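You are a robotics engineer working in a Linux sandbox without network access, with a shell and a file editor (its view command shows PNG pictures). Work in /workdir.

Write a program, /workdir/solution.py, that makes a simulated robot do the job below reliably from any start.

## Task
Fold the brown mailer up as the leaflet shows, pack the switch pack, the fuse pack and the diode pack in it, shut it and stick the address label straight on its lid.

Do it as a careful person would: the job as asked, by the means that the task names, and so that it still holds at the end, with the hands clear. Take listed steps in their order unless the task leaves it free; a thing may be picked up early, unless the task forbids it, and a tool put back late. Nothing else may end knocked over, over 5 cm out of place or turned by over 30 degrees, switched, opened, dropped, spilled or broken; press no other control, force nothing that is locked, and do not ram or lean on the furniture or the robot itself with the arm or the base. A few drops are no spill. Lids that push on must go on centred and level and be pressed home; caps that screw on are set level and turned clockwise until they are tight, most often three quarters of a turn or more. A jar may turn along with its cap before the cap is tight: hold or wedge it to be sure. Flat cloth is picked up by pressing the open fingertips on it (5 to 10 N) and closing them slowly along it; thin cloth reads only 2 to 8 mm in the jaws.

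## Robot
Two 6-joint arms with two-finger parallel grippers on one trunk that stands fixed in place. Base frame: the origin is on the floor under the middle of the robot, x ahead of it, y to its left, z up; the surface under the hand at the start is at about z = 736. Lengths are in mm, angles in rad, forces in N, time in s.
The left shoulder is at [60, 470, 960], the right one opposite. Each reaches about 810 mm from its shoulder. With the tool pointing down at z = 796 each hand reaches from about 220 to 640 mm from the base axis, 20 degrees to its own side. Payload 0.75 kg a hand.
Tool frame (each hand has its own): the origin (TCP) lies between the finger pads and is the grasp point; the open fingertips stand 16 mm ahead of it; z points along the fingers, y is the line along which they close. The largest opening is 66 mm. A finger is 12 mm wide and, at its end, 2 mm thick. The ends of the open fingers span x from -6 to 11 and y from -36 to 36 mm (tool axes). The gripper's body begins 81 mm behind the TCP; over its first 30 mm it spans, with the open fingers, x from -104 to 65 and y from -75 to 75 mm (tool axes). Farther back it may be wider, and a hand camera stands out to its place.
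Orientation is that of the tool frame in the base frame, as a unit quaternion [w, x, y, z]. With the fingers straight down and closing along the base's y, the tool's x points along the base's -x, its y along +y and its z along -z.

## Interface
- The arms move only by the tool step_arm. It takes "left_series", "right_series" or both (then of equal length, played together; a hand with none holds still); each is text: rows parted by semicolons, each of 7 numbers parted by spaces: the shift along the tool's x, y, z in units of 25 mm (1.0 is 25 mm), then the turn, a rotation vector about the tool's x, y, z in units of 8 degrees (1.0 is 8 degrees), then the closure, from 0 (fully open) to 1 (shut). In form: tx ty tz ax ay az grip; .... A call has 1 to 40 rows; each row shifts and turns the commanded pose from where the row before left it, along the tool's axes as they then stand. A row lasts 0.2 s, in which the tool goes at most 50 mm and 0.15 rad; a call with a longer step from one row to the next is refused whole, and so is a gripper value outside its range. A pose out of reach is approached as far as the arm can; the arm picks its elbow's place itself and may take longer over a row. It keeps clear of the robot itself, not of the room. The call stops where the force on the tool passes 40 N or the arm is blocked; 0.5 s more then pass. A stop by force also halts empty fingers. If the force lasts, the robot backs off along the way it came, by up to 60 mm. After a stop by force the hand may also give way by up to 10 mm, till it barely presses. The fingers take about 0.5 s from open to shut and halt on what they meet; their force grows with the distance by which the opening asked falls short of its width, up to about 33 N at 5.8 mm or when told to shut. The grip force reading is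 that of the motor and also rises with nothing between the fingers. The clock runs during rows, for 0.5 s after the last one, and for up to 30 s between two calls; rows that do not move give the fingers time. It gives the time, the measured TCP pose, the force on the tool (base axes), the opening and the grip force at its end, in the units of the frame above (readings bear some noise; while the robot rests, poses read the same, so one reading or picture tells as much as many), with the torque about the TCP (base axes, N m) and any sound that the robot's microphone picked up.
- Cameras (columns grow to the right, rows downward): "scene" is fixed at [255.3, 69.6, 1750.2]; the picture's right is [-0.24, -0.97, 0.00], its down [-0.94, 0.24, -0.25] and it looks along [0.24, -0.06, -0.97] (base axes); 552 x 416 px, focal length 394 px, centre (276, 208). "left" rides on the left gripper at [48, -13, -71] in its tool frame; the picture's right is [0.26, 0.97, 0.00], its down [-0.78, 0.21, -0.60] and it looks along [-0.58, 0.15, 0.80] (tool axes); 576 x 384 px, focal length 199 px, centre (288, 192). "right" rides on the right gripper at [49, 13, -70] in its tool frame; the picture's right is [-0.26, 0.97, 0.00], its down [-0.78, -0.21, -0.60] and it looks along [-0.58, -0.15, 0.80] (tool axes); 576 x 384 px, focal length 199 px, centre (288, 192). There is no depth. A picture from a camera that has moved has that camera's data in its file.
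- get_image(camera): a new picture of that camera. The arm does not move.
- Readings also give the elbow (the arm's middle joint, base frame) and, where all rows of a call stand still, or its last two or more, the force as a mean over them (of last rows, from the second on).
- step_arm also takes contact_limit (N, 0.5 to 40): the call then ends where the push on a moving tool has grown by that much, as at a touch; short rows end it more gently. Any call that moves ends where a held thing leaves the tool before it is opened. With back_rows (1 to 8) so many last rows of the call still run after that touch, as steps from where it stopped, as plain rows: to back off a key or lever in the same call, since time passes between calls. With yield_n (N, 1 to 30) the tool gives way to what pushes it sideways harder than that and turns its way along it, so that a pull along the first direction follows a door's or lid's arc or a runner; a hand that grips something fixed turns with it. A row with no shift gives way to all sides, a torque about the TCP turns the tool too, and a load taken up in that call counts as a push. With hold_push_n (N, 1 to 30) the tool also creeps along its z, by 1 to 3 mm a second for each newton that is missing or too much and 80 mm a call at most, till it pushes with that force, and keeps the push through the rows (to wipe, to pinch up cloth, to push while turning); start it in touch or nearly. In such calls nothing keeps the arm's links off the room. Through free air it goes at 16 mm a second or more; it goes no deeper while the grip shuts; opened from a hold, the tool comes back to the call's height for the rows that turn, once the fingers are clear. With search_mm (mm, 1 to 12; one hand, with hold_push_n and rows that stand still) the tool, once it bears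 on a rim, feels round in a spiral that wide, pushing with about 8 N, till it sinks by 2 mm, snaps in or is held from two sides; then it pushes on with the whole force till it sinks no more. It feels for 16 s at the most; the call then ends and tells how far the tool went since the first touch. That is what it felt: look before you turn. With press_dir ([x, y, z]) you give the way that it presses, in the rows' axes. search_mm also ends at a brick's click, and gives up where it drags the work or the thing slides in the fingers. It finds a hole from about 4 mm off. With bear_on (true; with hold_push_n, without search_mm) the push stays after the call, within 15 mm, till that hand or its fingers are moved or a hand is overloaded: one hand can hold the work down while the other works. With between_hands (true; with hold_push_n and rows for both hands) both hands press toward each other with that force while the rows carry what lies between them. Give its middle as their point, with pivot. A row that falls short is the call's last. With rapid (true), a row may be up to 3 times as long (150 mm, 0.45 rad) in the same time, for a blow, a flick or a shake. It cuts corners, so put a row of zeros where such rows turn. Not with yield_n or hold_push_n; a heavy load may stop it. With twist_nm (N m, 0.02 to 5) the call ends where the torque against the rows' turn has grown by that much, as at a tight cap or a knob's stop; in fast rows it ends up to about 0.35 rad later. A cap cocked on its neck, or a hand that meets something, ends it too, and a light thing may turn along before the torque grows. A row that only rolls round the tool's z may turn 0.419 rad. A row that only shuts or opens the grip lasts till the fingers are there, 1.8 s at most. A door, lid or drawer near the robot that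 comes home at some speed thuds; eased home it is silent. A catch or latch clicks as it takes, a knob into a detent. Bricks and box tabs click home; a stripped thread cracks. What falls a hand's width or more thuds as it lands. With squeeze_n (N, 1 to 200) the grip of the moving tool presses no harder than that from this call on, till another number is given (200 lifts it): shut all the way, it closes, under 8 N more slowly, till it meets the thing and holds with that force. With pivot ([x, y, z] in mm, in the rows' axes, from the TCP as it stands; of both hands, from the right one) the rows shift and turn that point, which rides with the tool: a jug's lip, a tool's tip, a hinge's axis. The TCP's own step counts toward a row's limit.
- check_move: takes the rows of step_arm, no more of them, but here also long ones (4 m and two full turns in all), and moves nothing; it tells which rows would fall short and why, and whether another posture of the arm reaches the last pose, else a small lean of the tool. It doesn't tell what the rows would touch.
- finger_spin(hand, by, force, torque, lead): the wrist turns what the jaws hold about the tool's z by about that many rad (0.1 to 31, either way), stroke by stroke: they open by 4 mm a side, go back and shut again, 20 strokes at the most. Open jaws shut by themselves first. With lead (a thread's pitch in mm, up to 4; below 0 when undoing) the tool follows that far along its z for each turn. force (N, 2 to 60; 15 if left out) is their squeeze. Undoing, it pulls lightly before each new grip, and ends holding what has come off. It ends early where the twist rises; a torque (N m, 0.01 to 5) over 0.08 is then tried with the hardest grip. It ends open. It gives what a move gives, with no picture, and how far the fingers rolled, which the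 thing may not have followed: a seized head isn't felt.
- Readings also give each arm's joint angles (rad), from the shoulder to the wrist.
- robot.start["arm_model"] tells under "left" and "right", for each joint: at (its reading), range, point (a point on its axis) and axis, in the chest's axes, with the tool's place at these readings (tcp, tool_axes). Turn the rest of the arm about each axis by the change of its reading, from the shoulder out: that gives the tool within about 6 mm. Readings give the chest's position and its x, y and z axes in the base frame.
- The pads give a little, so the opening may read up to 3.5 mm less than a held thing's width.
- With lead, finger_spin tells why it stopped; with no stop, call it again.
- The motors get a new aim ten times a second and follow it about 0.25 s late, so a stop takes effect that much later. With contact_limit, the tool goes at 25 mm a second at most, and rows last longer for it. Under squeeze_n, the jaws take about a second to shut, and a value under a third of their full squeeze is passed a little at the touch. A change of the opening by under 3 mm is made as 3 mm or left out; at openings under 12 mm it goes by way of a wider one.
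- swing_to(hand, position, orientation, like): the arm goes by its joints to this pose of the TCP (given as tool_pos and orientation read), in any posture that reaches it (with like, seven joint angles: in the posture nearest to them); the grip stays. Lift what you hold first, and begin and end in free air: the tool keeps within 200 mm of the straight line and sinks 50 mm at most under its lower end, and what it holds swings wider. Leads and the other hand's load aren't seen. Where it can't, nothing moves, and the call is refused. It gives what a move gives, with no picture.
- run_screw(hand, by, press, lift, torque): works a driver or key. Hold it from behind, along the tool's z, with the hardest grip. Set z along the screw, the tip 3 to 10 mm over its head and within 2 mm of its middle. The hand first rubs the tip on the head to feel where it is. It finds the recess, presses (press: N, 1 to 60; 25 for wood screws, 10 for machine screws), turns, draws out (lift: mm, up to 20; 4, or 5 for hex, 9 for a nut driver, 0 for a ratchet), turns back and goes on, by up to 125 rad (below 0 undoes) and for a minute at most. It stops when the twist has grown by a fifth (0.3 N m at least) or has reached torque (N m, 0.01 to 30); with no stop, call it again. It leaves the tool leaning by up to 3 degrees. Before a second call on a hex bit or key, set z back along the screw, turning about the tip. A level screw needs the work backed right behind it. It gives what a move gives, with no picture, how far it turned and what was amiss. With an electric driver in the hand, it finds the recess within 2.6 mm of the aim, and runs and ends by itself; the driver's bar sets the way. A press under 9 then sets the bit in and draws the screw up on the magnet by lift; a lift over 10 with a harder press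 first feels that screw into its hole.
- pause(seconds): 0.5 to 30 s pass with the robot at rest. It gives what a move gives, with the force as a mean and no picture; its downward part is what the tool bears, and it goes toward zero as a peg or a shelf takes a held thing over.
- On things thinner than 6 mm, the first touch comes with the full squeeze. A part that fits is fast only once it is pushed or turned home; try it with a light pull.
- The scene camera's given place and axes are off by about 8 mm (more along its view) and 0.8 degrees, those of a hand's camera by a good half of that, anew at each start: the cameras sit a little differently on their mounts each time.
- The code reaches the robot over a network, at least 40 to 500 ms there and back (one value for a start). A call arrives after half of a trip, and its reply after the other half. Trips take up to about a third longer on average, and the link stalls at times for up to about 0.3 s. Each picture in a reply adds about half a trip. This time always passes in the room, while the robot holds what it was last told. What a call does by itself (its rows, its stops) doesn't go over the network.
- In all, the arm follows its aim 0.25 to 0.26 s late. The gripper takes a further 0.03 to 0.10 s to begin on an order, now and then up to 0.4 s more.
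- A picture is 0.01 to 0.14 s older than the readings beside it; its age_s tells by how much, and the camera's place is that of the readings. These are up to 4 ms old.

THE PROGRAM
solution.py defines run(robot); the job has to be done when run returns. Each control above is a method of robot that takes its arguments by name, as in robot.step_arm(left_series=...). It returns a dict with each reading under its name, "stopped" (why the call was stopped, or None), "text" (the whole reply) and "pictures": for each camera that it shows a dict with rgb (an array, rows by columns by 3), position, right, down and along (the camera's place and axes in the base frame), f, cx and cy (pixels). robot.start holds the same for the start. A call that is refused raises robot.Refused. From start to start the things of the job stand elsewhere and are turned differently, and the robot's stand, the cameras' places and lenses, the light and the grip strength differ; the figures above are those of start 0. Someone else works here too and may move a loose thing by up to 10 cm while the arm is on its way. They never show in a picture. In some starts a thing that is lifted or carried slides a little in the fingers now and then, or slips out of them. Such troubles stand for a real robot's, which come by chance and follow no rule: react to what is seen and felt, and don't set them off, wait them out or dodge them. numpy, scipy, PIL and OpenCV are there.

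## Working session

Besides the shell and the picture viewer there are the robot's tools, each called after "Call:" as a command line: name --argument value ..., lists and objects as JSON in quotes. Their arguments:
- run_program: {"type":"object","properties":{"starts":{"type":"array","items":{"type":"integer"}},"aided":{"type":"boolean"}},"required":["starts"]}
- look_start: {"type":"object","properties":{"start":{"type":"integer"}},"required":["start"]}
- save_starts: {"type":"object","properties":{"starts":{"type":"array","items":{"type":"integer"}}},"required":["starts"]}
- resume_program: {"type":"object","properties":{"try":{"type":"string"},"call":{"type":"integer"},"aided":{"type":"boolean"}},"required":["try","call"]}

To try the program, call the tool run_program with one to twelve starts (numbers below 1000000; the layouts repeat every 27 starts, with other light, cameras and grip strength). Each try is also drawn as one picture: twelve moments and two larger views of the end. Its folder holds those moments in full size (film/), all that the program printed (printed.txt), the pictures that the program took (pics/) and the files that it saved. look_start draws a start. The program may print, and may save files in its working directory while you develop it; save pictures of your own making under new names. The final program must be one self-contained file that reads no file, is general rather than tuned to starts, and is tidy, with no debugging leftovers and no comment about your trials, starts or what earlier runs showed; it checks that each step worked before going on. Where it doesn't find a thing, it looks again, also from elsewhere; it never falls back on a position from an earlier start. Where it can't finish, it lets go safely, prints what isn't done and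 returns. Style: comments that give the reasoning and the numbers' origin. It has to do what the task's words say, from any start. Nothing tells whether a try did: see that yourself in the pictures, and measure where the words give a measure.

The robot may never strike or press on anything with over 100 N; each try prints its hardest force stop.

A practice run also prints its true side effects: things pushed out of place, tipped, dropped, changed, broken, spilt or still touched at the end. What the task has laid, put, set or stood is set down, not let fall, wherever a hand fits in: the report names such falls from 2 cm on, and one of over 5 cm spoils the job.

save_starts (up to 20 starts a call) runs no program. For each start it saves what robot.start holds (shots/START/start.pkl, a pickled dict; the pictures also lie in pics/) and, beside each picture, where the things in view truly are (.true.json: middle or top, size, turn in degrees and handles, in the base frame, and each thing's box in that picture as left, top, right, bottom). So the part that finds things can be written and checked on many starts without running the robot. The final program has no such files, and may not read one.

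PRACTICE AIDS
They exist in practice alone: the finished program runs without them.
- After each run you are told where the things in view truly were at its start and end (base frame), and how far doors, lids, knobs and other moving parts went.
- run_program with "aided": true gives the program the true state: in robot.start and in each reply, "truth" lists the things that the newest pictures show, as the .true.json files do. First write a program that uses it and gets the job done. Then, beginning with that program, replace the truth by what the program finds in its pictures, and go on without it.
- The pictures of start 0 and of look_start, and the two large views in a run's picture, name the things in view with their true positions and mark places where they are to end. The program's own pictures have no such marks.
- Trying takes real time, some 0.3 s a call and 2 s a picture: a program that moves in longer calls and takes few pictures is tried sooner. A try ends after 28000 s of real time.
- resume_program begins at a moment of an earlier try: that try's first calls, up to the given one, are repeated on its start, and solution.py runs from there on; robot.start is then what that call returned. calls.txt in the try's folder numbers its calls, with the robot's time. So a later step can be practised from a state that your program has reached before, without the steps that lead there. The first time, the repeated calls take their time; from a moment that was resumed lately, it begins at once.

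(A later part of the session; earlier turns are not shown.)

```bash
cd /workdir; cat > dev/lg.py <<'EOF'
import sys; sys.path.insert(0,'/workdir/dev')
from mot import *
L=pickle.load(open(f'runs/{sys.argv[1]}/log.pkl','rb')); h=sys.argv[2]; a,b=int(sys.argv[3]),int(sys.argv[4])
for l in L:
    if a<=l['n']<=b and 'cam' not in l:
        r=l['read']; j=np.array(r[h+'_joint angles']); m=1 if h=='right' else -1
        q=np.array([m*j[0],j[1]+.19596,j[3]-.19596,m*j[4],j[5],m*j[6]]); c=ikn(h,*l['cmd'][h],q)
        p,R,P,A=fk(h,q,True); F=np.array(r[h+'_wrist_force']); T=np.array(r[h+'_ft_torque'])
        tau=-np.array([ax@(np.cross(p-o,F)/1000+T) for o,ax in zip(P,A)])
        print(l['n'],q*1000,(c-q)*1000,F,np.round(tau,1))
EOF
python3 dev/lg.py 015_start7 right 9 17; python3 dev/lg.py 014_start7 right 30 40; tail -3 runs/015_start7/calls.txt | cut -c1-900
```

```text
9 [ 579.  226. 2338. 1023.  459. -349.] [ -5.7 -16.6   9.7  -4.7  -3.6   5.5] [ 8.1  5.7 -4.3] [ 0.4 -0.2  3.1 -0.4  0.9  0.1]
10 [ 604.  453. 2340. 1525.  391. -867.] [-4.7 14.6 -4.9 -9.4 -0.5  1.9] [-5.4 -5.1  6.2] [-0.4  0.5 -2.4  0.4 -0.8  0. ]
11 [ 597.  460. 2340. 1532.  393. -880.] [ -1.7  12.1  -4.4 -20.4  -0.1  21.4] [-7.  -2.5  6.2] [-1.   0.5 -2.3  0.4 -0.6  0. ]
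12 [ 597.  447. 2340. 1508.  393. -874.] [ -1.4 -15.4  -4.3 -12.4   0.6  12.9] [ 2.   1.  -6.6] [ 0.3 -1.5 -0.1  0.1  0.8  0. ]
13 [ 599.  454. 2340. 1503.  393. -855.] [-3.1 15.9 -3.3 -1.8  1.1  4.8] [-4.1 -4.2  4.9] [-0.2  0.4 -1.8  0.4 -0.3  0.1]
14 [ 599.  460. 2340. 1517.  393. -869.] [ -5.1  12.9  -2.2 -16.2   2.6  13.1] [-2.4 -1.8  4.6] [-0.2  0.8 -0.7  0.2 -0.4  0. ]
15 [ 593.  491. 2338. 1574.  401. -927.] [  0.6  20.7  -1.8  16.4  -2.6 -19.3] [-9.2 -9.4 18.9] [ 0.   2.3 -3.9  0.6 -0.2 -0.2]
17 [ 595.  491. 2338. 1569.  400. -913.] [ 17.4  26.2 -15.5  22.2  -9.3 -20. ] [-0.4 -3.2  4.4] [ 0.5  0.7 -0.5  0.1  0.2 -0. ]
30 [ 595.  487. 2340. 1564.  396. -920.] [  0.5 -15.9   8.8   5.   -0.4  -1.9] [ 5.1  3.8 -8.4] [ 0.5 -1.2  1.7 -0.3  1.  -0. ]
31 [ 595.  487. 2340. 1571.  396. -927.] [  0.7 -17.1   8.7  10.   -0.4  -6.4] [ 4.   2.6 -7.7] [ 0.5 -1.3  1.  -0.2  0.9 -0. ]
33 [ 613.  491. 2329. 1573.  394. -916.] [ 2.1 10.7 -0.1  7.7 -7.6 -2.4] [-4.6 -5.8  7. ] [-0.1  0.7 -2.2  0.4 -0.6  0. ]
34 [ 614.  491. 2329. 1592.  387. -930.] [  9.3   6.1 -11.3  -5.1   7.1  11.4] [ -6.9 -11.4   3.7] [ 0.8 -1.4 -5.2  0.8  0.8 -0.1]
35 [ 614.  484. 2326. 1559.  387. -897.] [  9.4 -20.   -7.3  11.4   6.5  -3.8] [-0.3 -6.4 -6.9] [ 1.4 -2.9 -3.   0.5  1.9 -0. ]
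36 [ 614.  482. 2326. 1552.  387. -890.] [  9.7 -24.8  -7.    2.1   6.    7.2] [ 0.1 -6.2 -7.6] [ 1.4 -3.  -2.9  0.5  2.  -0. ]
37 [ 614.  470. 2324. 1508.  387. -845.] [ 10.9 -26.2  -6.3  13.3   5.   -1. ] [-2.7 -7.3 -7.4] [ 1.  -3.5 -4.2  0.7  1.7 -0. ]
38 [ 618.  446. 2323. 1456.  389. -780.] [ 10.  -21.4  -7.1  16.2   1.8  -9.6] [ -0.2 -10.7  -6.8] [ 2.1 -3.4 -4.2  0.7  1.7 -0. ]
39 [ 630.  425. 2314. 1415.  389. -728.] [  2.7 -18.2  -1.5   8.9   1.   -4.5] [ 0.3 -0.6 -7.3] [ 0.4 -2.2 -1.3  0.2  1.  -0. ]
40 [ 646.  397. 2310. 1370.  389. -661.] [ -2.3 -16.2  -6.5 -23.1   0.7  22.8] [ 1.3 -1.4 -6.7] [ 0.5 -2.1 -1.3  0.2  0.5 -0. ]
15 26.4 s step_arm
16 26.7 s get_image
17 28.6 s step_arm
```

```bash
cd /workdir; python3 - <<'EOF'
s=open('solution.py').read()
s=s.replace("((60,8),(70,10),(40,8))","((40,8),(40,8),(40,12),(60,12))")
s=s.replace("R.go((M(133,-75,-1),),at=at,v=3);","R.go((M(133,-75,1.3),),at=at,v=3); R.settle(at=at,tol=.5);")
s=s.replace("R.go((M(127,-75,-1),),at=at,v=3)","R.go((M(127,-75,1.3),),at=at,v=3)")
s=s.replace("for t in(0,4,8,14,20,25):","for t in(4,8,12,16,20,25):")
s=s.replace("R.go((arc(t,48),),at=at,v=2); rep(f'arc{t}',at=at)","R.go((arc(t,48),),at=at,v=2); rep(f'arc{t}',at=at)\n                if ang()<t-6: break")
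open('solution.py','w').write(s)
s=open('dev/mot.py').read()
s=s.replace("""        print(b.n,t,s.inv""","""        if w and w[0]==s.T: w=w[1:]
        elif w: s.T=w[0]
        print(b.n,t,s.inv""")
open('dev/mot.py','w').write(s)
EOF
```

```text
(no output)
```

Call:
run_program --starts '[7]' --aided true

```text
start 7: the program crashed; ended at 33 s after 20 calls; force stops 1, the hardest at 42 N; side effects: wp box front is still touched; picture: runs/016_start7/film.png
truly, at the start (base frame, mm): brown mailer middle [351.0, -141.0, 742.0], turned -96.0 degrees; switch pack middle [277.0, 38.0, 749.0], turned -58.0 degrees; brown mailer inside top [355.0, -141.0, 744.0], turned -96.0 degrees; fuse pack middle [323.0, 204.0, 749.0], turned -1.0 degrees; diode pack middle [436.0, 105.0, 749.0], turned -26.0 degrees; address label middle [576.0, 47.0, 816.0], turned -91.0 degrees; brown mailer right outer wall middle [339.0, -255.0, 742.0], turned to -0.0 degrees (shut 90.0, open 0.0); brown mailer right back ear middle [422.0, -252.0, 742.0], turned to 0.0 degrees (shut 90.0, open 0.0); brown mailer right wall top middle [336.0, -290.0, 742.0], turned to -0.0 degrees (shut 90.0, open 0.0); brown mailer back wall middle [434.0, -150.0, 742.0], turned to -0.0 degrees (shut 90.0, open 0.0); brown mailer right front ear middle [259.0, -234.0, 742.0], turned to -0.0 degrees (shut 90.0, open 0.0); brown mailer front wall middle [269.0, -132.0, 742.0], turned to 0.0 degrees (shut 90.0, open 0.0); brown mailer right inner wall middle [332.0, -324.0, 742.0], turned to -0.0 degrees (shut 90.0, open 0.0); brown mailer left inner wall middle [371.0, 42.0, 742.0], turned to -0.0 degrees (shut 90.0, open 0.0); brown mailer right lid wing middle [505.0, -253.0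, 742.0], turned to 0.0 degrees (shut 90.0, open 0.0); brown mailer lid middle [515.0, -158.0, 742.0], turned to -0.0 degrees (shut 90.0, open 0.0)
truly, at the end (base frame, mm): brown mailer middle [352.0, -142.0, 743.0], turned -96.0 degrees; switch pack middle [277.0, 38.0, 749.0], turned -58.0 degrees; brown mailer inside top [355.0, -142.0, 744.0], turned -96.0 degrees; fuse pack middle [323.0, 204.0, 749.0], turned -1.0 degrees; diode pack middle [436.0, 105.0, 749.0], turned -26.0 degrees; address label middle [576.0, 47.0, 816.0], turned -91.0 degrees; brown mailer front wall middle [269.0, -133.0, 742.0], turned to 0.0 degrees (shut 90.0, open 0.0); brown mailer right front ear middle [260.0, -235.0, 743.0], turned to 0.0 degrees (shut 90.0, open 0.0); brown mailer right outer wall middle [340.0, -256.0, 743.0], turned to 0.0 degrees (shut 90.0, open 0.0); brown mailer right wall top middle [336.0, -291.0, 743.0], turned to -0.0 degrees (shut 90.0, open 0.0); brown mailer right inner wall middle [333.0, -325.0, 743.0], turned to -0.0 degrees (shut 90.0, open 0.0); brown mailer left front ear middle [281.0, -31.0, 743.0], turned to 0.0 degrees (shut 90.0, open 0.0); brown mailer left outer wall middle [363.0, -27.0, 743.0], turned to 0.0 degrees (shut 90.0, open 0.0); brown mailer right back ear middle [422.0, -252.0, 743.0], turned to 0.0 degrees (shut 90.0, open 0.0); brown mailer back wall middle [434.0, -150.0, 743.0], turned to -0.0 degrees (shut 90.0, open 0.0); brown mailer left wall top middle [367.0, 7.0, 743.0], turned to -0.0 degrees (shut 90.0, open 0.0)
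truly, parts that move: brown mailer right outer wall turns from 90 (shut) to 0 (open) degrees: -0 at the start, -0 to -0 on the way, 0 at the end; brown mailer right back ear turns from 90 (shut) to 0 (open) degrees: 0 at the start, 0 to 0 on the way, 0 at the end; brown mailer right wall top turns from 90 (shut) to 0 (open) degrees: -0 at the start, -0 to -0 on the way, -0 at the end; brown mailer back wall turns from 90 (shut) to 0 (open) degrees: -0 at the start, -0 to -0 on the way, -0 at the end; brown mailer right front ear turns from 90 (shut) to 0 (open) degrees: -0 at the start, -0 to -0 on the way, 0 at the end; brown mailer front wall turns from 90 (shut) to 0 (open) degrees: 0 at the start, 0 to 0 on the way, 0 at the end; brown mailer right inner wall turns from 90 (shut) to 0 (open) degrees: -0 at the start, -0 to -0 on the way, -0 at the end; brown mailer left inner wall turns from 90 (shut) to 0 (open) degrees: -0 at the start, -0 to -0 on the way, -0 at the end
9 hold [ 19.5 -68.7   7.4] [ 3  2 20] M[351,-142,743]/-96/0
18 low 40 8 [133.4 -75.8   0.9] [1 2 6]
STOP 20 stopped in row 2 (right hand): the force on the tool passed its limit at 42 N (the readings are from after the
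Traceback (most recent call last):
  File "solution.py", line 14, in run
    R.go((M(127,-75,1.3),),at=at,v=3); R.F=-u*F; R.go((None,)); rep('push',at=at)
                                                 ~~~~^^^^^^^^^
  File "/workdir/dev/mot.py", line 73, in go
    def go(s,*way,at=TIP,v=20,w=.1,hold=1,**kw): return s.run(s.line(way,at,v,w),hold,**kw)
                                                        ~~~~~^^^^^^^^^^^^^^^^^^^^^^^^^^^^^^
  File "/workdir/dev/mot.py", line 60, in run
    return s.b.play({s.h:s.rows(path+path[-1:]*hold)},**kw)
           ~~~~~~~~^^^^^^^^^^^^^^^^^^^^^^^^^^^^^^^^^^^^^^^^
  File "/workdir/dev/base.py", line 42, in play
    if not kw: raise RuntimeError('force stop')
               ^^^^^^^^^^^^^^^^^^^^^^^^^^^^^^^^
RuntimeError: force stop
```

```bash
cd /workdir; python3 dev/lg.py 016_start7 right 12 20;python3 dev/lg.py 016_start7 left 18 20; python3 - <<'EOF'
import pickle
L=pickle.load(open('runs/016_start7/log.pkl','rb'))
print(L[-2]['read']['text']); print(L[-1]['read']['text']); print(L[-2]['cmd']['right'][0],L[-1]['cmd']['right'][0])
EOF
```

```text
12 [  346.   604.  2446.  1869.   833. -1501.] [ -6.7   9.5  10.3  -6.2 -10.7   2.3] [2.8 2.3 1.3] [ 0.2  1.   1.7 -0.5 -0.8 -0.1]
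13 [  344.   631.  2436.  1869.   836. -1511.] [ -5.6  16.3   3.1  17.4   3.3 -19.6] [-4.  -0.1  7.9] [-0.9  1.2 -1.2  0.6 -0.8  0. ]
14 [  344.   643.  2438.  1906.   848. -1552.] [-5.2 11.8 11.9 -2.7 -1.   1.8] [4.1 1.4 5.8] [ 0.6  2.1  2.1 -0.6 -0.6 -0. ]
15 [  344.   629.  2441.  1887.   845. -1534.] [ -4.4 -16.8  10.   -4.3 -12.1   3.8] [  5.2   1.4 -12.1] [ 0.9 -2.   1.5 -0.7  1.4 -0. ]
16 [  344.   634.  2441.  1887.   841. -1531.] [-3.7 16.6  8.9 -3.8 -8.6  2.5] [ 3.6 -0.6  4.2] [ 0.9  1.8  1.8 -0.5 -0.9  0. ]
17 [  346.   638.  2441.  1888.   841. -1531.] [-3.5 16.3  7.5 -3.6 -6.9  1.9] [ 1.5 -0.9  6. ] [ 0.4  1.8  1.  -0.2 -1.1  0.1]
19 [  349.   638.  2439.  1895.   836. -1513.] [20.5 17.3 -5.3 10.8 -6.8 -7.5] [ -7.  -22.7  20. ] [ 2.8  2.2 -5.   1.   0.5 -0. ]
20 [  351.   636.  2434.  1895.   838. -1503.] [ 26.4  16.1  -7.7  13.5  -0.1 -17.9] [ 3.8  2.3 -0.9] [ 0.5  0.6  1.8 -0.7 -0.2 -0.1]
19 [-1225.  1137.  1106.     9.   141.    -7.] [ -3.3  53.   20.5 -32.9   7.9  24.6] [ 0.9 -1.1 19.2] [-0.3 12.8  7.6 -0.1  2.9 -0. ]
20 [-1227.  1137.  1106.     5.   140.    -3.] [ -1.3  53.   20.5 -28.9   8.9  20.6] [-1.1  4.1  3.9] [-0.3  1.4 -0.3  0.1 -0.4  0.1]
time: 31.5
left_tool_pos: [280.0, -140.9, 756.5]
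left_orientation: [0.303, 0.534, 0.76, -0.211]
left_wrist_force: [0.9, -1.1, 19.2]
left_ft_torque: [-0.02, -0.03, -0.03]
left_gripper_width: 0.0
left_grip_force: 20.8
left_joint angles: [1.225, 0.941, 0.0, 1.302, -0.009, 0.141, 0.007]
left_elbow: [153.9, 209.0, 1088.9]
right_tool_pos: [253.7, -250.0, 775.7]
right_orientation: [0.011, 0.003, 0.909, 0.416]
right_wrist_force: [-7.0, -22.7, 20.0]
right_ft_torque: [-0.61, 0.09, 0.01]
right_gripper_width: 65.0
right_grip_force: 0.1
right_joint angles: [0.349, 0.442, 0.0, 2.635, 1.895, 0.836, -1.513]
right_elbow: [231.2, -408.0, 1206.2]
right joints allow a turn about the tool's z of: [1.047, -1.222]
chest position: [-0.3, -0.1, 960.0]
chest axes: [[1.0, 0.0, 0.0005], [0.0, 1.0, 0.0001], [-0.0005, -0.0001, 1.0]]
time: 32.9
left_tool_pos: [279.5, -141.3, 756.5]
left_orientation: [0.303, 0.535, 0.759, -0.213]
left_wrist_force: [-1.1, 4.1, 3.9]
left_ft_torque: [0.27, 0.17, 0.08]
left_gripper_width: 0.0
left_grip_force: 20.7
left_joint angles: [1.227, 0.941, 0.0, 1.302, -0.005, 0.14, 0.003]
left_elbow: [153.9, 209.0, 1088.0]
right_tool_pos: [255.9, -248.5, 776.6]
right_orientation: [0.011, 0.006, 0.908, 0.418]
right_wrist_force: [3.8, 2.3, -0.9]
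right_ft_torque: [0.06, 0.02, -0.1]
right_gripper_width: 65.9
right_grip_force: 0.0
right_joint angles: [0.351, 0.44, 0.0, 2.63, 1.895, 0.838, -1.503]
right_elbow: [231.1, -406.9, 1206.0]
right joints allow a turn about the tool's z of: [1.222, -1.222]
chest position: [-0.0, 0.1, 960.0]
chest axes: [[1.0, 0.0001, 0.0001], [-0.0001, 1.0, -0.0001], [-0.0001, 0.0001, 1.0]]
stops so far: 1, the hardest at 42 N
stopped in row 2 (right hand): the force on the tool passed its limit at 42 N (the readings are from after the stop); the commanded pose is now the measured one
[ 249.98324773 -247.29275094  770.75478074] [ 252.03024263 -243.25615831  773.45388738]
```

```bash
cd /workdir
cat > solution.py <<'EOF'
import sys; sys.path.insert(0,'/workdir/dev')
from mot import *
def run(robot):
    e=Exp(robot); b,L,R,M,rep=e.b,e.L,e.R,e.M,e.rep
    ang=lambda: {t['name']:t for t in b.last['truth']}['brown mailer right back ear']['now']
    try:
        u=e.Rm[:,0]; Rr,at=ramp(u,60,-1); Y=77
        R.run(R.joint(M(140,Y,60),Rr,0,at=at)); b.look('right')
        hold(L,M(10,70,6),N=16); rep('hold',L)
        arc=lambda t,r: M(80+r*np.cos(np.radians(t)),Y,2+r*np.sin(np.radians(t)))
        for el,F in((40,8),(40,8),(40,12),(60,12),(60,12)):
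            Rr,at=ramp(u,el,-1); R.at=at
            R.go((M(136,Y,20),Rr),(M(133,Y,8),),at=at); R.settle(at=at); R.go((M(133,Y,2),),at=at,v=3); R.settle(at=at,tol=.5); rep(f'low {el} {F}',at=at)
            R.go((M(128,Y,2),),at=at,v=3); rep('at',at=at); R.F=-u*F; R.go((None,)); rep('push',at=at)
            for t in(4,8,12,16,20,25):
                R.go((arc(t,48),),at=at,v=2); rep(f'arc{t}',at=at)
                if ang()<t-6: break
            if ang()>20: break
            R.F=u*0; R.go((None,))
        else: return
        for t1 in(31,40,50,60):
            R.F=-F*.7*(u*np.cos(np.radians(t1))+K*np.sin(np.radians(t1)))
            R.go(*[(arc(t,48),) for t in np.arange(t1-6,t1+1,3)],at=at); rep(f'arc{t1}',at=at)
        R.F=u*0
        R.go((arc(60,65),),at=at); rep('rel',at=at); b.r.pause(seconds=20); R.go((None,)); rep('rel20',at=at)
        for t1 in (75,90,110,130):
            t0=int(ang())
            if t0<22: break
            R.go((arc(t0-18,65),),(arc(t0-18,42),),at=at); 
            R.go(*[(arc(t,47.5)+Rr[:,2]*8,) for t in np.arange(t0,t1+1,4)],at=at); rep(f'arc{t1}',at=at)
            R.go(*[(arc(t,47.5)+Rr[:,2]*8,) for t in np.arange(t1,t1-40,-6)],(arc(t1-40,70),),at=at); rep('rel',at=at)
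    finally: b.save()
EOF
```

```text
(no output)
```

Call:
run_program --starts '[7]' --aided true

```text
start 7: the program ran to its end; ended at 71 s after 32 calls; force stops 0; side effects: wp box back is still touched; picture: runs/017_start7/film.png
truly, at the start (base frame, mm): brown mailer middle [351.0, -141.0, 742.0], turned -96.0 degrees; switch pack middle [277.0, 38.0, 749.0], turned -58.0 degrees; brown mailer inside top [355.0, -141.0, 744.0], turned -96.0 degrees; fuse pack middle [323.0, 204.0, 749.0], turned -1.0 degrees; diode pack middle [436.0, 105.0, 749.0], turned -26.0 degrees; address label middle [576.0, 47.0, 816.0], turned -91.0 degrees; brown mailer right outer wall middle [339.0, -255.0, 742.0], turned to -0.0 degrees (shut 90.0, open 0.0); brown mailer right back ear middle [422.0, -252.0, 742.0], turned to 0.0 degrees (shut 90.0, open 0.0); brown mailer right wall top middle [336.0, -290.0, 742.0], turned to -0.0 degrees (shut 90.0, open 0.0); brown mailer back wall middle [434.0, -150.0, 742.0], turned to -0.0 degrees (shut 90.0, open 0.0); brown mailer right front ear middle [259.0, -234.0, 742.0], turned to -0.0 degrees (shut 90.0, open 0.0); brown mailer front wall middle [269.0, -132.0, 742.0], turned to 0.0 degrees (shut 90.0, open 0.0); brown mailer right inner wall middle [332.0, -324.0, 742.0], turned to -0.0 degrees (shut 90.0, open 0.0); brown mailer left inner wall middle [371.0, 42.0, 742.0], turned to -0.0 degrees (shut 90.0, open 0.0); brown mailer right lid wing middle [505.0, -253.0, 742.0], turned to 0.0 degrees (shut 90.0, open 0.0); brown mailer lid middle [515.0, -158.0, 742.0], turned to -0.0 degrees (shut 90.0, open 0.0)
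truly, at the end (base frame, mm): brown mailer middle [351.0, -141.0, 743.0], turned -96.0 degrees; switch pack middle [277.0, 38.0, 749.0], turned -58.0 degrees; brown mailer inside top [355.0, -141.0, 744.0], turned -96.0 degrees; fuse pack middle [323.0, 204.0, 749.0], turned -1.0 degrees; diode pack middle [436.0, 105.0, 749.0], turned -26.0 degrees; address label middle [576.0, 47.0, 816.0], turned -91.0 degrees; brown mailer back wall middle [434.0, -149.0, 742.0], turned to -0.0 degrees (shut 90.0, open 0.0); brown mailer right back ear middle [422.0, -251.0, 746.0], turned to 8.9 degrees (shut 90.0, open 0.0); brown mailer lid middle [515.0, -158.0, 742.0], turned to 0.0 degrees (shut 90.0, open 0.0); brown mailer left back ear middle [443.0, -47.0, 743.0], turned to 0.0 degrees (shut 90.0, open 0.0); brown mailer right outer wall middle [339.0, -255.0, 743.0], turned to 0.0 degrees (shut 90.0, open 0.0); brown mailer right lid wing middle [505.0, -252.0, 743.0], turned to 0.0 degrees (shut 90.0, open 0.0); brown mailer right wall top middle [335.0, -290.0, 743.0], turned to -0.0 degrees (shut 90.0, open 0.0); brown mailer left outer wall middle [363.0, -26.0, 743.0], turned to 0.0 degrees (shut 90.0, open 0.0); brown mailer left lid wing middle [524.0, -63.0, 743.0], turned to 0.0 degrees (shut 90.0, open 0.0); brown mailer right inner wall middle [332.0, -323.0, 743.0], turned to -0.0 degrees (shut 90.0, open 0.0)
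truly, parts that move: brown mailer right outer wall turns from 90 (shut) to 0 (open) degrees: -0 at the start, -0 to -0 on the way, 0 at the end; brown mailer right back ear turns from 90 (shut) to 0 (open) degrees: 0 at the start, 0 to 28.5 on the way, 8.9 at the end; brown mailer right wall top turns from 90 (shut) to 0 (open) degrees: -0 at the start, -0 to -0 on the way, -0 at the end; brown mailer back wall turns from 90 (shut) to 0 (open) degrees: -0 at the start, -0 to -0 on the way, -0 at the end; brown mailer right front ear turns from 90 (shut) to 0 (open) degrees: -0 at the start, -0 to -0 on the way, -0 at the end; brown mailer front wall turns from 90 (shut) to 0 (open) degrees: 0 at the start, 0 to 0 on the way, 0 at the end; brown mailer right inner wall turns from 90 (shut) to 0 (open) degrees: -0 at the start, -0 to -0 on the way, -0 at the end; brown mailer left inner wall turns from 90 (shut) to 0 (open) degrees: -0 at the start, -0 to -0 on the way, -0 at the end
10 hold [ 8.6 71.7  7.3] [-6 -5 18] M[351,-141,743]/-96/0
17 low 40 8 [133.1  76.8   1.8] [ 2 -8  6]
18 at [128.7  77.4   1.8] [ 4 -7  6]
19 push [127.2  78.3   1.5] [ 7 -6  5]
20 arc4 [126.6  78.    5. ] [  6   7 -10] RBe2
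21 arc8 [126.2  78.4   9.3] [ 4  9 -8] RBe8
22 arc12 [125.   78.3  13.9] [ 5  7 -9] RBe14
23 arc16 [124.2  78.1  16.5] [ 4  7 -9] RBe17
24 arc20 [122.7  78.1  20.3] [ 3  6 -8] RBe22
25 arc25 [120.5  78.3  25.3] [ 3  7 -8] RBe28
26 arc31 [118.9  74.4  26.2] [ 0  1 -8] RBe9
27 arc40 [115.4  75.2  31.2] [ 1  2 -7] RBe9
28 arc50 [111.1  74.6  36. ] [ 2  0 -7] RBe9
29 arc60 [105.2  74.1  39.4] [ 1  0 -7] RBe9
30 rel [111.9  76.9  59.4] [-4  9 -8] RBe9
31 rel20 [112.   76.8  59.3] [-5  9 -8] RBe9
```

```bash
cd /workdir; python3 - <<'EOF'
s=open('solution.py').read()
s=s.replace("            R.F=-F*.7*(u*np.cos(np.radians(t1))+K*np.sin(np.radians(t1)))\n","")
s=s.replace("[(arc(t,48),) for t in np.arange(t1-6","[(arc(t,47-t/20),) for t in np.arange(t1-6").replace("in(4,8,12,16,20,25)","in(12,25)")
s=s.replace("R.go((arc(t,48),),at=at,v=2)","R.go((arc(t,48-t/15),),at=at,v=2)")
open('solution.py','w').write(s)
EOF
```

```text
(no output)
```

Call:
run_program --starts '[7]' --aided true

```text
start 7: the program ran to its end; ended at 142 s after 68 calls; force stops 0; side effects: wp box back is still touched; picture: runs/018_start7/film.png
truly, at the start (base frame, mm): brown mailer middle [351.0, -141.0, 742.0], turned -96.0 degrees; switch pack middle [277.0, 38.0, 749.0], turned -58.0 degrees; brown mailer inside top [355.0, -141.0, 744.0], turned -96.0 degrees; fuse pack middle [323.0, 204.0, 749.0], turned -1.0 degrees; diode pack middle [436.0, 105.0, 749.0], turned -26.0 degrees; address label middle [576.0, 47.0, 816.0], turned -91.0 degrees; brown mailer right outer wall middle [339.0, -255.0, 742.0], turned to -0.0 degrees (shut 90.0, open 0.0); brown mailer right back ear middle [422.0, -252.0, 742.0], turned to 0.0 degrees (shut 90.0, open 0.0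); brown mailer right wall top middle [336.0, -290.0, 742.0], turned to -0.0 degrees (shut 90.0, open 0.0); brown mailer back wall middle [434.0, -150.0, 742.0], turned to -0.0 degrees (shut 90.0, open 0.0); brown mailer right front ear middle [259.0, -234.0, 742.0], turned to -0.0 degrees (shut 90.0, open 0.0); brown mailer front wall middle [269.0, -132.0, 742.0], turned to 0.0 degrees (shut 90.0, open 0.0); brown mailer right inner wall middle [332.0, -324.0, 742.0], turned to -0.0 degrees (shut 90.0, open 0.0); brown mailer left inner wall middle [371.0, 42.0, 742.0], turned to -0.0 degrees (shut 90.0, open 0.0); brown mailer right lid wing middle [505.0, -253.0, 742.0], turned to 0.0 degrees (shut 90.0, open 0.0); brown mailer lid middle [515.0, -158.0, 742.0], turned to -0.0 degrees (shut 90.0, open 0.0)
truly, at the end (base frame, mm): brown mailer middle [352.0, -141.0, 743.0], turned -95.0 degrees; switch pack middle [277.0, 38.0, 749.0], turned -58.0 degrees; brown mailer inside top [356.0, -141.0, 744.0], turned -95.0 degrees; fuse pack middle [323.0, 204.0, 749.0], turned -1.0 degrees; diode pack middle [436.0, 105.0, 749.0], turned -26.0 degrees; address label middle [576.0, 47.0, 816.0], turned -91.0 degrees; brown mailer back wall middle [435.0, -149.0, 742.0], turned to -0.0 degrees (shut 90.0, open 0.0); brown mailer right back ear middle [425.0, -236.0, 764.0], turned to 71.1 degrees (shut 90.0, open 0.0); brown mailer lid middle [516.0, -157.0, 742.0], turned to 0.0 degrees (shut 90.0, open 0.0); brown mailer left back ear middle [443.0, -47.0, 743.0], turned to 0.0 degrees (shut 90.0, open 0.0); brown mailer right outer wall middle [341.0, -256.0, 743.0], turned to 0.0 degrees (shut 90.0, open 0.0); brown mailer left outer wall middle [363.0, -27.0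, 743.0], turned to 0.0 degrees (shut 90.0, open 0.0); brown mailer right lid wing middle [507.0, -251.0, 743.0], turned to 0.0 degrees (shut 90.0, open 0.0); brown mailer left lid wing middle [525.0, -62.0, 743.0], turned to 0.0 degrees (shut 90.0, open 0.0); brown mailer front wall middle [270.0, -133.0, 743.0], turned to -0.0 degrees (shut 90.0, open 0.0); brown mailer right wall top middle [338.0, -290.0, 743.0], turned to -0.0 degrees (shut 90.0, open 0.0)
truly, parts that move: brown mailer right outer wall turns from 90 (shut) to 0 (open) degrees: -0 at the start, -0 to -0 on the way, 0 at the end; brown mailer right back ear turns from 90 (shut) to 0 (open) degrees: 0 at the start, 0 to 134.1 on the way, 71.1 at the end; brown mailer right wall top turns from 90 (shut) to 0 (open) degrees: -0 at the start, -0 to -0 on the way, -0 at the end; brown mailer back wall turns from 90 (shut) to 0 (open) degrees: -0 at the start, -0 to -0 on the way, -0 at the end; brown mailer right front ear turns from 90 (shut) to 0 (open) degrees: -0 at the start, -0 to -0 on the way, -0 at the end; brown mailer front wall turns from 90 (shut) to 0 (open) degrees: 0 at the start, 0 to 0 on the way, -0 at the end; brown mailer right inner wall turns from 90 (shut) to 0 (open) degrees: -0 at the start, -0 to -0 on the way, -0 at the end; brown mailer left inner wall turns from 90 (shut) to 0 (open) degrees: -0 at the start, -0 to -0 on the way, -0 at the end
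10 hold [ 9.6 71.5  7.3] [ 1 -1 18] M[351,-141,743]/-96/0
20 low 40 8 [132.7  78.5   2.7] [-1  2  3]
21 at [128.8  78.    2. ] [ 3 -7  6]
22 push [127.4  78.9   2. ] [ 8 -5  4]
23 arc12 [121.3  77.3  14.2] [-2  7 -9]
33 low 40 8 [133.4  77.3   1.2] [-3  8 -5]
34 at [130.   77.2   1.8] [ 2 -5  5]
35 push [127.3  76.9   2.4] [ 7 -6  5]
36 arc12 [122.3  77.2  13.5] [-1  8 -9]
45 low 40 12 [132.4  76.3   1.7] [0 0 4]
46 at [128.9  77.2   2.8] [ 4 -7  6]
47 push [126.8  77.2   2.8] [13 -5  6]
48 arc12 [125.1  78.4  12.3] [  7   6 -10] M[352,-141,743]/-96/0 RBe12
49 arc25 [119.2  78.5  26.5] [ 8  3 -4] RBe31
50 arc31 [115.4  79.4  32.2] [ 7 -1 -4] M[352,-141,743]/-95/0 RBe39
51 arc40 [109.   78.9  37.9] [ 6  0 -4] RBe49
52 arc50 [102.   78.7  43.3] [ 3  1 -5] RBe59
53 arc60 [93.3 75.7 46.6] [ 1  3 -7] RBe28
54 rel [113.   78.4  58.7] [-4  9 -8] RBe28
55 rel20 [113.1  78.3  58.6] [-3  6 -7] RBe28
57 arc75 [92.2 76.9 41.2] [ 3 -1 -7] RBe74
58 rel [136.7  78.7  42.9] [-4  9 -8] RBe37
60 arc90 [79.6 77.3 43.3] [ 5 -6  3] RBe92
61 rel [125.1  79.1  56. ] [-5  9 -8] RBe47
63 arc110 [60.8 77.6 41.8] [ 5 -8  6] RBe116
64 rel [103.6  78.1  68.7] [-5  9 -8] RBe60
66 arc130 [48.9 77.9 34.6] [ 6 -8  6] RBe134
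67 rel [79.4 79.  73. ] [-4  9 -8] RBe71
```

```bash
cd /workdir
python3 - <<'EOF'
s=open('dev/mot.py').read()
s=s.replace("    def M(s,*p)","""    def resume(s,run,n):
        l=[l for l in pickle.load(open(f'/workdir/runs/{run}/log.pkl','rb')) if l['n']==n][0]; s.b.cmd=l['cmd']; s.b.n=n
    def M(s,*p)""")
open('dev/mot.py','w').write(s)
EOF
tail -2 runs/018_start7/calls.txt
cat > solution.py <<'EOF'
import sys; sys.path.insert(0,'/workdir/dev')
from mot import *
def run(robot):
    e=Exp(robot); b,L,R,M,rep=e.b,e.L,e.R,e.M,e.rep; e.resume('018_start7',67)
    try:
        u=e.Rm[:,0]; Y=77; Rr,_=ramp(u,65,-1)
        arc=lambda t,r: M(80+r*np.cos(np.radians(t)),Y,2+r*np.sin(np.radians(t)))
        R.go((M(120,Y,100),Rr,1)); R.go((arc(40,40),)); b.look('right')
        for t1,w in ((125,0),(125,0),(125,20),(145,0),(158,0),(168,0),(174,0)):
            R.go(*[(arc(t,38),) for t in np.linspace(50,t1,16)]); 
            if w: b.r.pause(seconds=w)
            rep(f'arc{t1} {w}')
            R.go(*[(arc(t,38),) for t in np.linspace(t1,45,10)]); rep('rel')
        b.look('right')
        R.go((M(120,Y,70),),(M(50,Y,70),ramp(u,90,-1)[0]),(arc(135,40),))
        for t1 in (80,60,40,15):
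            R.go(*[(arc(t,40),) for t in np.linspace(130,t1,16)]); rep(f'back{t1}')
            R.go(*[(arc(t,40),) for t in np.linspace(t1,130,10)]); rep('rel')
    finally: b.save()
EOF
```

```text
67 138.9 s step_arm
68 141.8 s step_arm
```

Call:
resume_program --try "018_start7" --call 68 --aided true

```text
start 7: the program ran to its end; ended at 253 s after 28 calls; force stops 0; side effects: wp box back is still touched; picture: runs/019_start7/film.png
truly, at the start (base frame, mm): brown mailer middle [351.0, -141.0, 742.0], turned -96.0 degrees; switch pack middle [277.0, 38.0, 749.0], turned -58.0 degrees; brown mailer inside top [355.0, -141.0, 744.0], turned -96.0 degrees; fuse pack middle [323.0, 204.0, 749.0], turned -1.0 degrees; diode pack middle [436.0, 105.0, 749.0], turned -26.0 degrees; address label middle [576.0, 47.0, 816.0], turned -91.0 degrees; brown mailer right outer wall middle [339.0, -255.0, 742.0], turned to -0.0 degrees (shut 90.0, open 0.0); brown mailer right back ear middle [422.0, -252.0, 742.0], turned to 0.0 degrees (shut 90.0, open 0.0); brown mailer right wall top middle [336.0, -290.0, 742.0], turned to -0.0 degrees (shut 90.0, open 0.0); brown mailer back wall middle [434.0, -150.0, 742.0], turned to -0.0 degrees (shut 90.0, open 0.0); brown mailer right front ear middle [259.0, -234.0, 742.0], turned to -0.0 degrees (shut 90.0, open 0.0); brown mailer front wall middle [269.0, -132.0, 742.0], turned to 0.0 degrees (shut 90.0, open 0.0); brown mailer right inner wall middle [332.0, -324.0, 742.0], turned to -0.0 degrees (shut 90.0, open 0.0); brown mailer left inner wall middle [371.0, 42.0, 742.0], turned to -0.0 degrees (shut 90.0, open 0.0); brown mailer right lid wing middle [505.0, -253.0, 742.0], turned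 to 0.0 degrees (shut 90.0, open 0.0); brown mailer lid middle [515.0, -158.0, 742.0], turned to -0.0 degrees (shut 90.0, open 0.0)
truly, at the end (base frame, mm): brown mailer middle [352.0, -141.0, 743.0], turned -95.0 degrees; switch pack middle [277.0, 38.0, 749.0], turned -58.0 degrees; brown mailer inside top [356.0, -141.0, 744.0], turned -95.0 degrees; fuse pack middle [323.0, 204.0, 749.0], turned -1.0 degrees; diode pack middle [436.0, 105.0, 749.0], turned -26.0 degrees; address label middle [576.0, 47.0, 816.0], turned -91.0 degrees; brown mailer back wall middle [435.0, -149.0, 742.0], turned to -0.0 degrees (shut 90.0, open 0.0); brown mailer right back ear middle [424.0, -244.0, 759.0], turned to 45.6 degrees (shut 90.0, open 0.0); brown mailer lid middle [516.0, -156.0, 743.0], turned to 0.0 degrees (shut 90.0, open 0.0); brown mailer right lid wing middle [507.0, -251.0, 743.0], turned to 0.0 degrees (shut 90.0, open 0.0); brown mailer left back ear middle [443.0, -47.0, 743.0], turned to 0.0 degrees (shut 90.0, open 0.0); brown mailer right outer wall middle [341.0, -255.0, 743.0], turned to 0.0 degrees (shut 90.0, open 0.0); brown mailer right wall top middle [338.0, -290.0, 743.0], turned to -0.0 degrees (shut 90.0, open 0.0); brown mailer left outer wall middle [363.0, -26.0, 743.0], turned to 0.0 degrees (shut 90.0, open 0.0); brown mailer left lid wing middle [525.0, -62.0, 743.0], turned to 0.0 degrees (shut 90.0, open 0.0); brown mailer front wall middle [270.0, -133.0, 743.0], turned to -0.0 degrees (shut 90.0, open 0.0)
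truly, parts that move: brown mailer right outer wall turns from 90 (shut) to 0 (open) degrees: -0 at the start, -0 to -0 on the way, 0 at the end; brown mailer right back ear turns from 90 (shut) to 0 (open) degrees: 0 at the start, 0 to 172 on the way, 45.6 at the end; brown mailer right wall top turns from 90 (shut) to 0 (open) degrees: -0 at the start, -0 to -0 on the way, -0 at the end; brown mailer back wall turns from 90 (shut) to 0 (open) degrees: -0 at the start, -0 to -0 on the way, -0 at the end; brown mailer right front ear turns from 90 (shut) to 0 (open) degrees: -0 at the start, -0 to -0 on the way, -0 at the end; brown mailer front wall turns from 90 (shut) to 0 (open) degrees: 0 at the start, 0 to 0 on the way, -0 at the end; brown mailer right inner wall turns from 90 (shut) to 0 (open) degrees: -0 at the start, -0 to -0 on the way, -0 at the end; brown mailer left inner wall turns from 90 (shut) to 0 (open) degrees: -0 at the start, -0 to -0 on the way, -0 at the end
71 arc125 0 [57.2 77.4 35.3] [ 5 -6  5] M[352,-141,743]/-95/0 RBe125
72 rel [103.9  77.2  30.9] [-1  2  4] RBe71
73 arc125 0 [57.4 77.2 34.6] [ 7 -9  4] RBe126
74 rel [103.2  76.   30.6] [-1  2  4] RBe71
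75 arc125 20 [56.4 76.8 34.3] [ 7 -8  5] RBe128
76 rel [103.9  76.5  30. ] [-1  2  5] RBe73
77 arc145 0 [47.7 77.  25.6] [ 7 -8  5] RBe145
78 rel [104.2  76.9  30.6] [-2  2  5] RBe79
79 arc158 0 [43.1 76.5 17.5] [ 6 -8  6] RBe158
80 rel [103.7  75.8  31.3] [-2  2  4] RBe86
81 arc168 0 [41.1 76.6 11.9] [ 6 -6  6] RBe167
82 rel [104.4  76.8  30.9] [-1 -1  4] RBe93
83 arc174 0 [40.3 76.3  8.5] [ 7 -9  8] RBe172
84 rel [103.2  76.1  31.1] [-2  3  5] RBe97
87 back80 [85.6 76.7 41.2] [-9  9 -5] RBe76
88 rel [53.6 77.6 33. ] [ 9 -8  1] RBe78
89 back60 [98.8 77.2 37.6] [-9 10 -4] RBe57
90 rel [53.9 77.7 33.3] [10 -9  2] RBe78
91 back40 [109.5  76.8  28.4] [-2  1  5] RBe38
92 rel [53.7 77.5 33. ] [  9 -10   2] RBe70
93 back15 [116.9  76.3  13.3] [-2  1  5] RBe15
94 rel [53.6 77.7 33.2] [10 -9  1] RBe46
```

```bash
cd /workdir
cat > solution.py <<'EOF'
import sys,time; sys.path.insert(0,'/workdir/dev')
from mot import *
def run(robot):
    e=Exp(robot); b,L,R,M,rep=e.b,e.L,e.R,e.M,e.rep; e.resume('018_start7',67)
    try:
        u=e.Rm[:,0]; Y=77; Rr,_=ramp(u,65,-1)
        arc=lambda t,r: M(80+r*np.cos(np.radians(t)),Y,2+r*np.sin(np.radians(t)))
        R.go((M(120,Y,100),Rr,1)); R.go((arc(40,40),)); b.look('right')
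        for t1,w,r,F in ((174,0,38,0),(174,1,38,0),(174,2,38,0),(174,4,38,0),(165,0,15,20)):
            R.go(*[(arc(t,38),) for t in np.linspace(50,150,14)],(arc(t1,r),)); 
            if F: R.F=-K*F; R.go((None,),hold=4)
            t=time.time()
            for i in range(w): b.r.pause(seconds=30)
            rep(f'arc{t1} {w} {time.time()-t:.0f}s'); R.F=K*0
            R.go(*[(arc(t,38),) for t in np.linspace(150,45,10)]); rep('rel')
        R.go((M(120,Y,100),)); L.go((L.tip()+[0,0,80],)); L.run(L.joint([330,330,1000],DOWN)); e.upd()
        Rs=e.Rm@Rz(90)@DOWN
        R.run(R.joint(M(100,0,100),Rs,1)); R.go((M(77,0,60),)); R.go((M(77,0,10),)); R.settle(tol=.5); R.go((M(77,0,1),),v=2); R.settle(tol=.5); rep('in',cam='right')
        for a in(15,30,45,60,30,0,-30): R.go((M(77,0,1),Rz(a)@Rs),w=.05); rep(f'turn{a}')
    finally: b.save()
EOF
```

```text
(no output)
```

Call:
resume_program --try "018_start7" --call 68 --aided true

```text
start 7: the program ran to its end; ended at 449 s after 45 calls; force stops 0; side effects: wp box is still touched; picture: runs/020_start7/film.png
truly, at the start (base frame, mm): brown mailer middle [351.0, -141.0, 742.0], turned -96.0 degrees; switch pack middle [277.0, 38.0, 749.0], turned -58.0 degrees; brown mailer inside top [355.0, -141.0, 744.0], turned -96.0 degrees; fuse pack middle [323.0, 204.0, 749.0], turned -1.0 degrees; diode pack middle [436.0, 105.0, 749.0], turned -26.0 degrees; address label middle [576.0, 47.0, 816.0], turned -91.0 degrees; brown mailer right outer wall middle [339.0, -255.0, 742.0], turned to -0.0 degrees (shut 90.0, open 0.0); brown mailer right back ear middle [422.0, -252.0, 742.0], turned to 0.0 degrees (shut 90.0, open 0.0); brown mailer right wall top middle [336.0, -290.0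, 742.0], turned to -0.0 degrees (shut 90.0, open 0.0); brown mailer back wall middle [434.0, -150.0, 742.0], turned to -0.0 degrees (shut 90.0, open 0.0); brown mailer right front ear middle [259.0, -234.0, 742.0], turned to -0.0 degrees (shut 90.0, open 0.0); brown mailer front wall middle [269.0, -132.0, 742.0], turned to 0.0 degrees (shut 90.0, open 0.0); brown mailer right inner wall middle [332.0, -324.0, 742.0], turned to -0.0 degrees (shut 90.0, open 0.0); brown mailer left inner wall middle [371.0, 42.0, 742.0], turned to -0.0 degrees (shut 90.0, open 0.0); brown mailer right lid wing middle [505.0, -253.0, 742.0], turned to 0.0 degrees (shut 90.0, open 0.0); brown mailer lid middle [515.0, -158.0, 742.0], turned to -0.0 degrees (shut 90.0, open 0.0)
truly, at the end (base frame, mm): brown mailer middle [355.0, -135.0, 742.0], turned -95.0 degrees; switch pack middle [277.0, 38.0, 749.0], turned -58.0 degrees; brown mailer inside top [358.0, -135.0, 744.0], turned -95.0 degrees; fuse pack middle [323.0, 204.0, 749.0], turned -1.0 degrees; diode pack middle [436.0, 105.0, 749.0], turned -26.0 degrees; address label middle [576.0, 47.0, 816.0], turned -91.0 degrees; brown mailer right outer wall middle [344.0, -249.0, 743.0], turned to 0.0 degrees (shut 90.0, open 0.0); brown mailer right wall top middle [341.0, -284.0, 743.0], turned to -0.0 degrees (shut 90.0, open 0.0); brown mailer right back ear middle [429.0, -217.0, 765.0], turned to 103.2 degrees (shut 90.0, open 0.0); brown mailer right front ear middle [264.0, -229.0, 743.0], turned to 0.0 degrees (shut 90.0, open 0.0); brown mailer right inner wall middle [337.0, -318.0, 743.0], turned to -0.0 degrees (shut 90.0, open 0.0); brown mailer back wall middle [437.0, -143.0, 742.0], turned to -0.0 degrees (shut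 90.0, open 0.0); brown mailer front wall middle [272.0, -127.0, 743.0], turned to 0.0 degrees (shut 90.0, open 0.0); brown mailer right lid wing middle [509.0, -245.0, 743.0], turned to 0.0 degrees (shut 90.0, open 0.0); brown mailer lid middle [518.0, -150.0, 743.0], turned to 0.0 degrees (shut 90.0, open 0.0); brown mailer left outer wall middle [365.0, -20.0, 743.0], turned to 0.0 degrees (shut 90.0, open 0.0)
truly, parts that move: brown mailer right outer wall turns from 90 (shut) to 0 (open) degrees: -0 at the start, -0 to -0 on the way, 0 at the end; brown mailer right back ear turns from 90 (shut) to 0 (open) degrees: 0 at the start, 0 to 172 on the way, 103.2 at the end; brown mailer right wall top turns from 90 (shut) to 0 (open) degrees: -0 at the start, -0 to -0 on the way, -0 at the end; brown mailer back wall turns from 90 (shut) to 0 (open) degrees: -0 at the start, -0 to -0 on the way, -0 at the end; brown mailer right front ear turns from 90 (shut) to 0 (open) degrees: -0 at the start, -0 to -0 on the way, 0 at the end; brown mailer front wall turns from 90 (shut) to 0 (open) degrees: 0 at the start, 0 to 0 on the way, 0 at the end; brown mailer right inner wall turns from 90 (shut) to 0 (open) degrees: -0 at the start, -0 to -0 on the way, -0 at the end; brown mailer left inner wall turns from 90 (shut) to 0 (open) degrees: -0 at the start, -0 to -0 on the way, -0 at the end
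71 arc174 0 0s [40.6 77.1  8.7] [ 5 -7  6] M[352,-141,743]/-95/0 RBe172
72 rel [103.7  76.7  31.5] [-2  2  5] RBe89
73 arc174 1 33s [41.  77.1  9.6] [ 6 -8  6] RBe170
74 rel [105.1  76.9  31.9] [-2  2  5] RBe102
75 arc174 2 72s [41.2 76.9  9.3] [ 5 -6  6] RBe171
76 rel [105.1  76.5  31.5] [-1  3  4] RBe103
77 arc174 4 144s [41.3 77.4  9.6] [ 6 -7  6] RBe170
78 rel [105.8  76.8  32.7] [-1  2  5] RBe103
80 arc165 0 0s [67.  74.   4.5] [-5  8 17] RBe172
81 rel [105.7  76.7  32.8] [0 3 5] RBe103
98 in [75.3  1.6  2.9] [ 1  0 14] M[354,-136,742]/-96/0 RBe103
99 turn15 [74.4  0.4  2.5] [ 6 -5  9] RBe103
100 turn30 [74.9  0.2  2.8] [ 0 -2 10] M[353,-136,743]/-95/0 RBe103
101 turn45 [74.4 -0.6  2.8] [ 5 -5  9] RBe103
102 turn60 [74.4 -0.4  2.8] [ 1 -3 11] M[353,-136,742]/-95/0 RBe103
103 turn30 [75.2  0.1  3. ] [ 4 -6  5] RBe103
104 turn0 [73.8  3.7  2.8] [-4  4 -6] M[355,-135,742]/-95/0 RBe103
105 turn-30 [74.   4.5  2.9] [-8  7 -6] RBe103
```

```bash
cd /workdir
cat > solution.py <<'EOF'
import time,os
def run(robot):
    t=time.time(); robot.pause(seconds=20); t1=time.time()
    for c in('scene','left','scene','right'): robot.get_image(camera=c)
    print(int(t)%1000,round(t1-t,1),round(time.time()-t1,1),os.cpu_count())
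    raise SystemExit('timing test')
EOF
```

```text
(no output)
```

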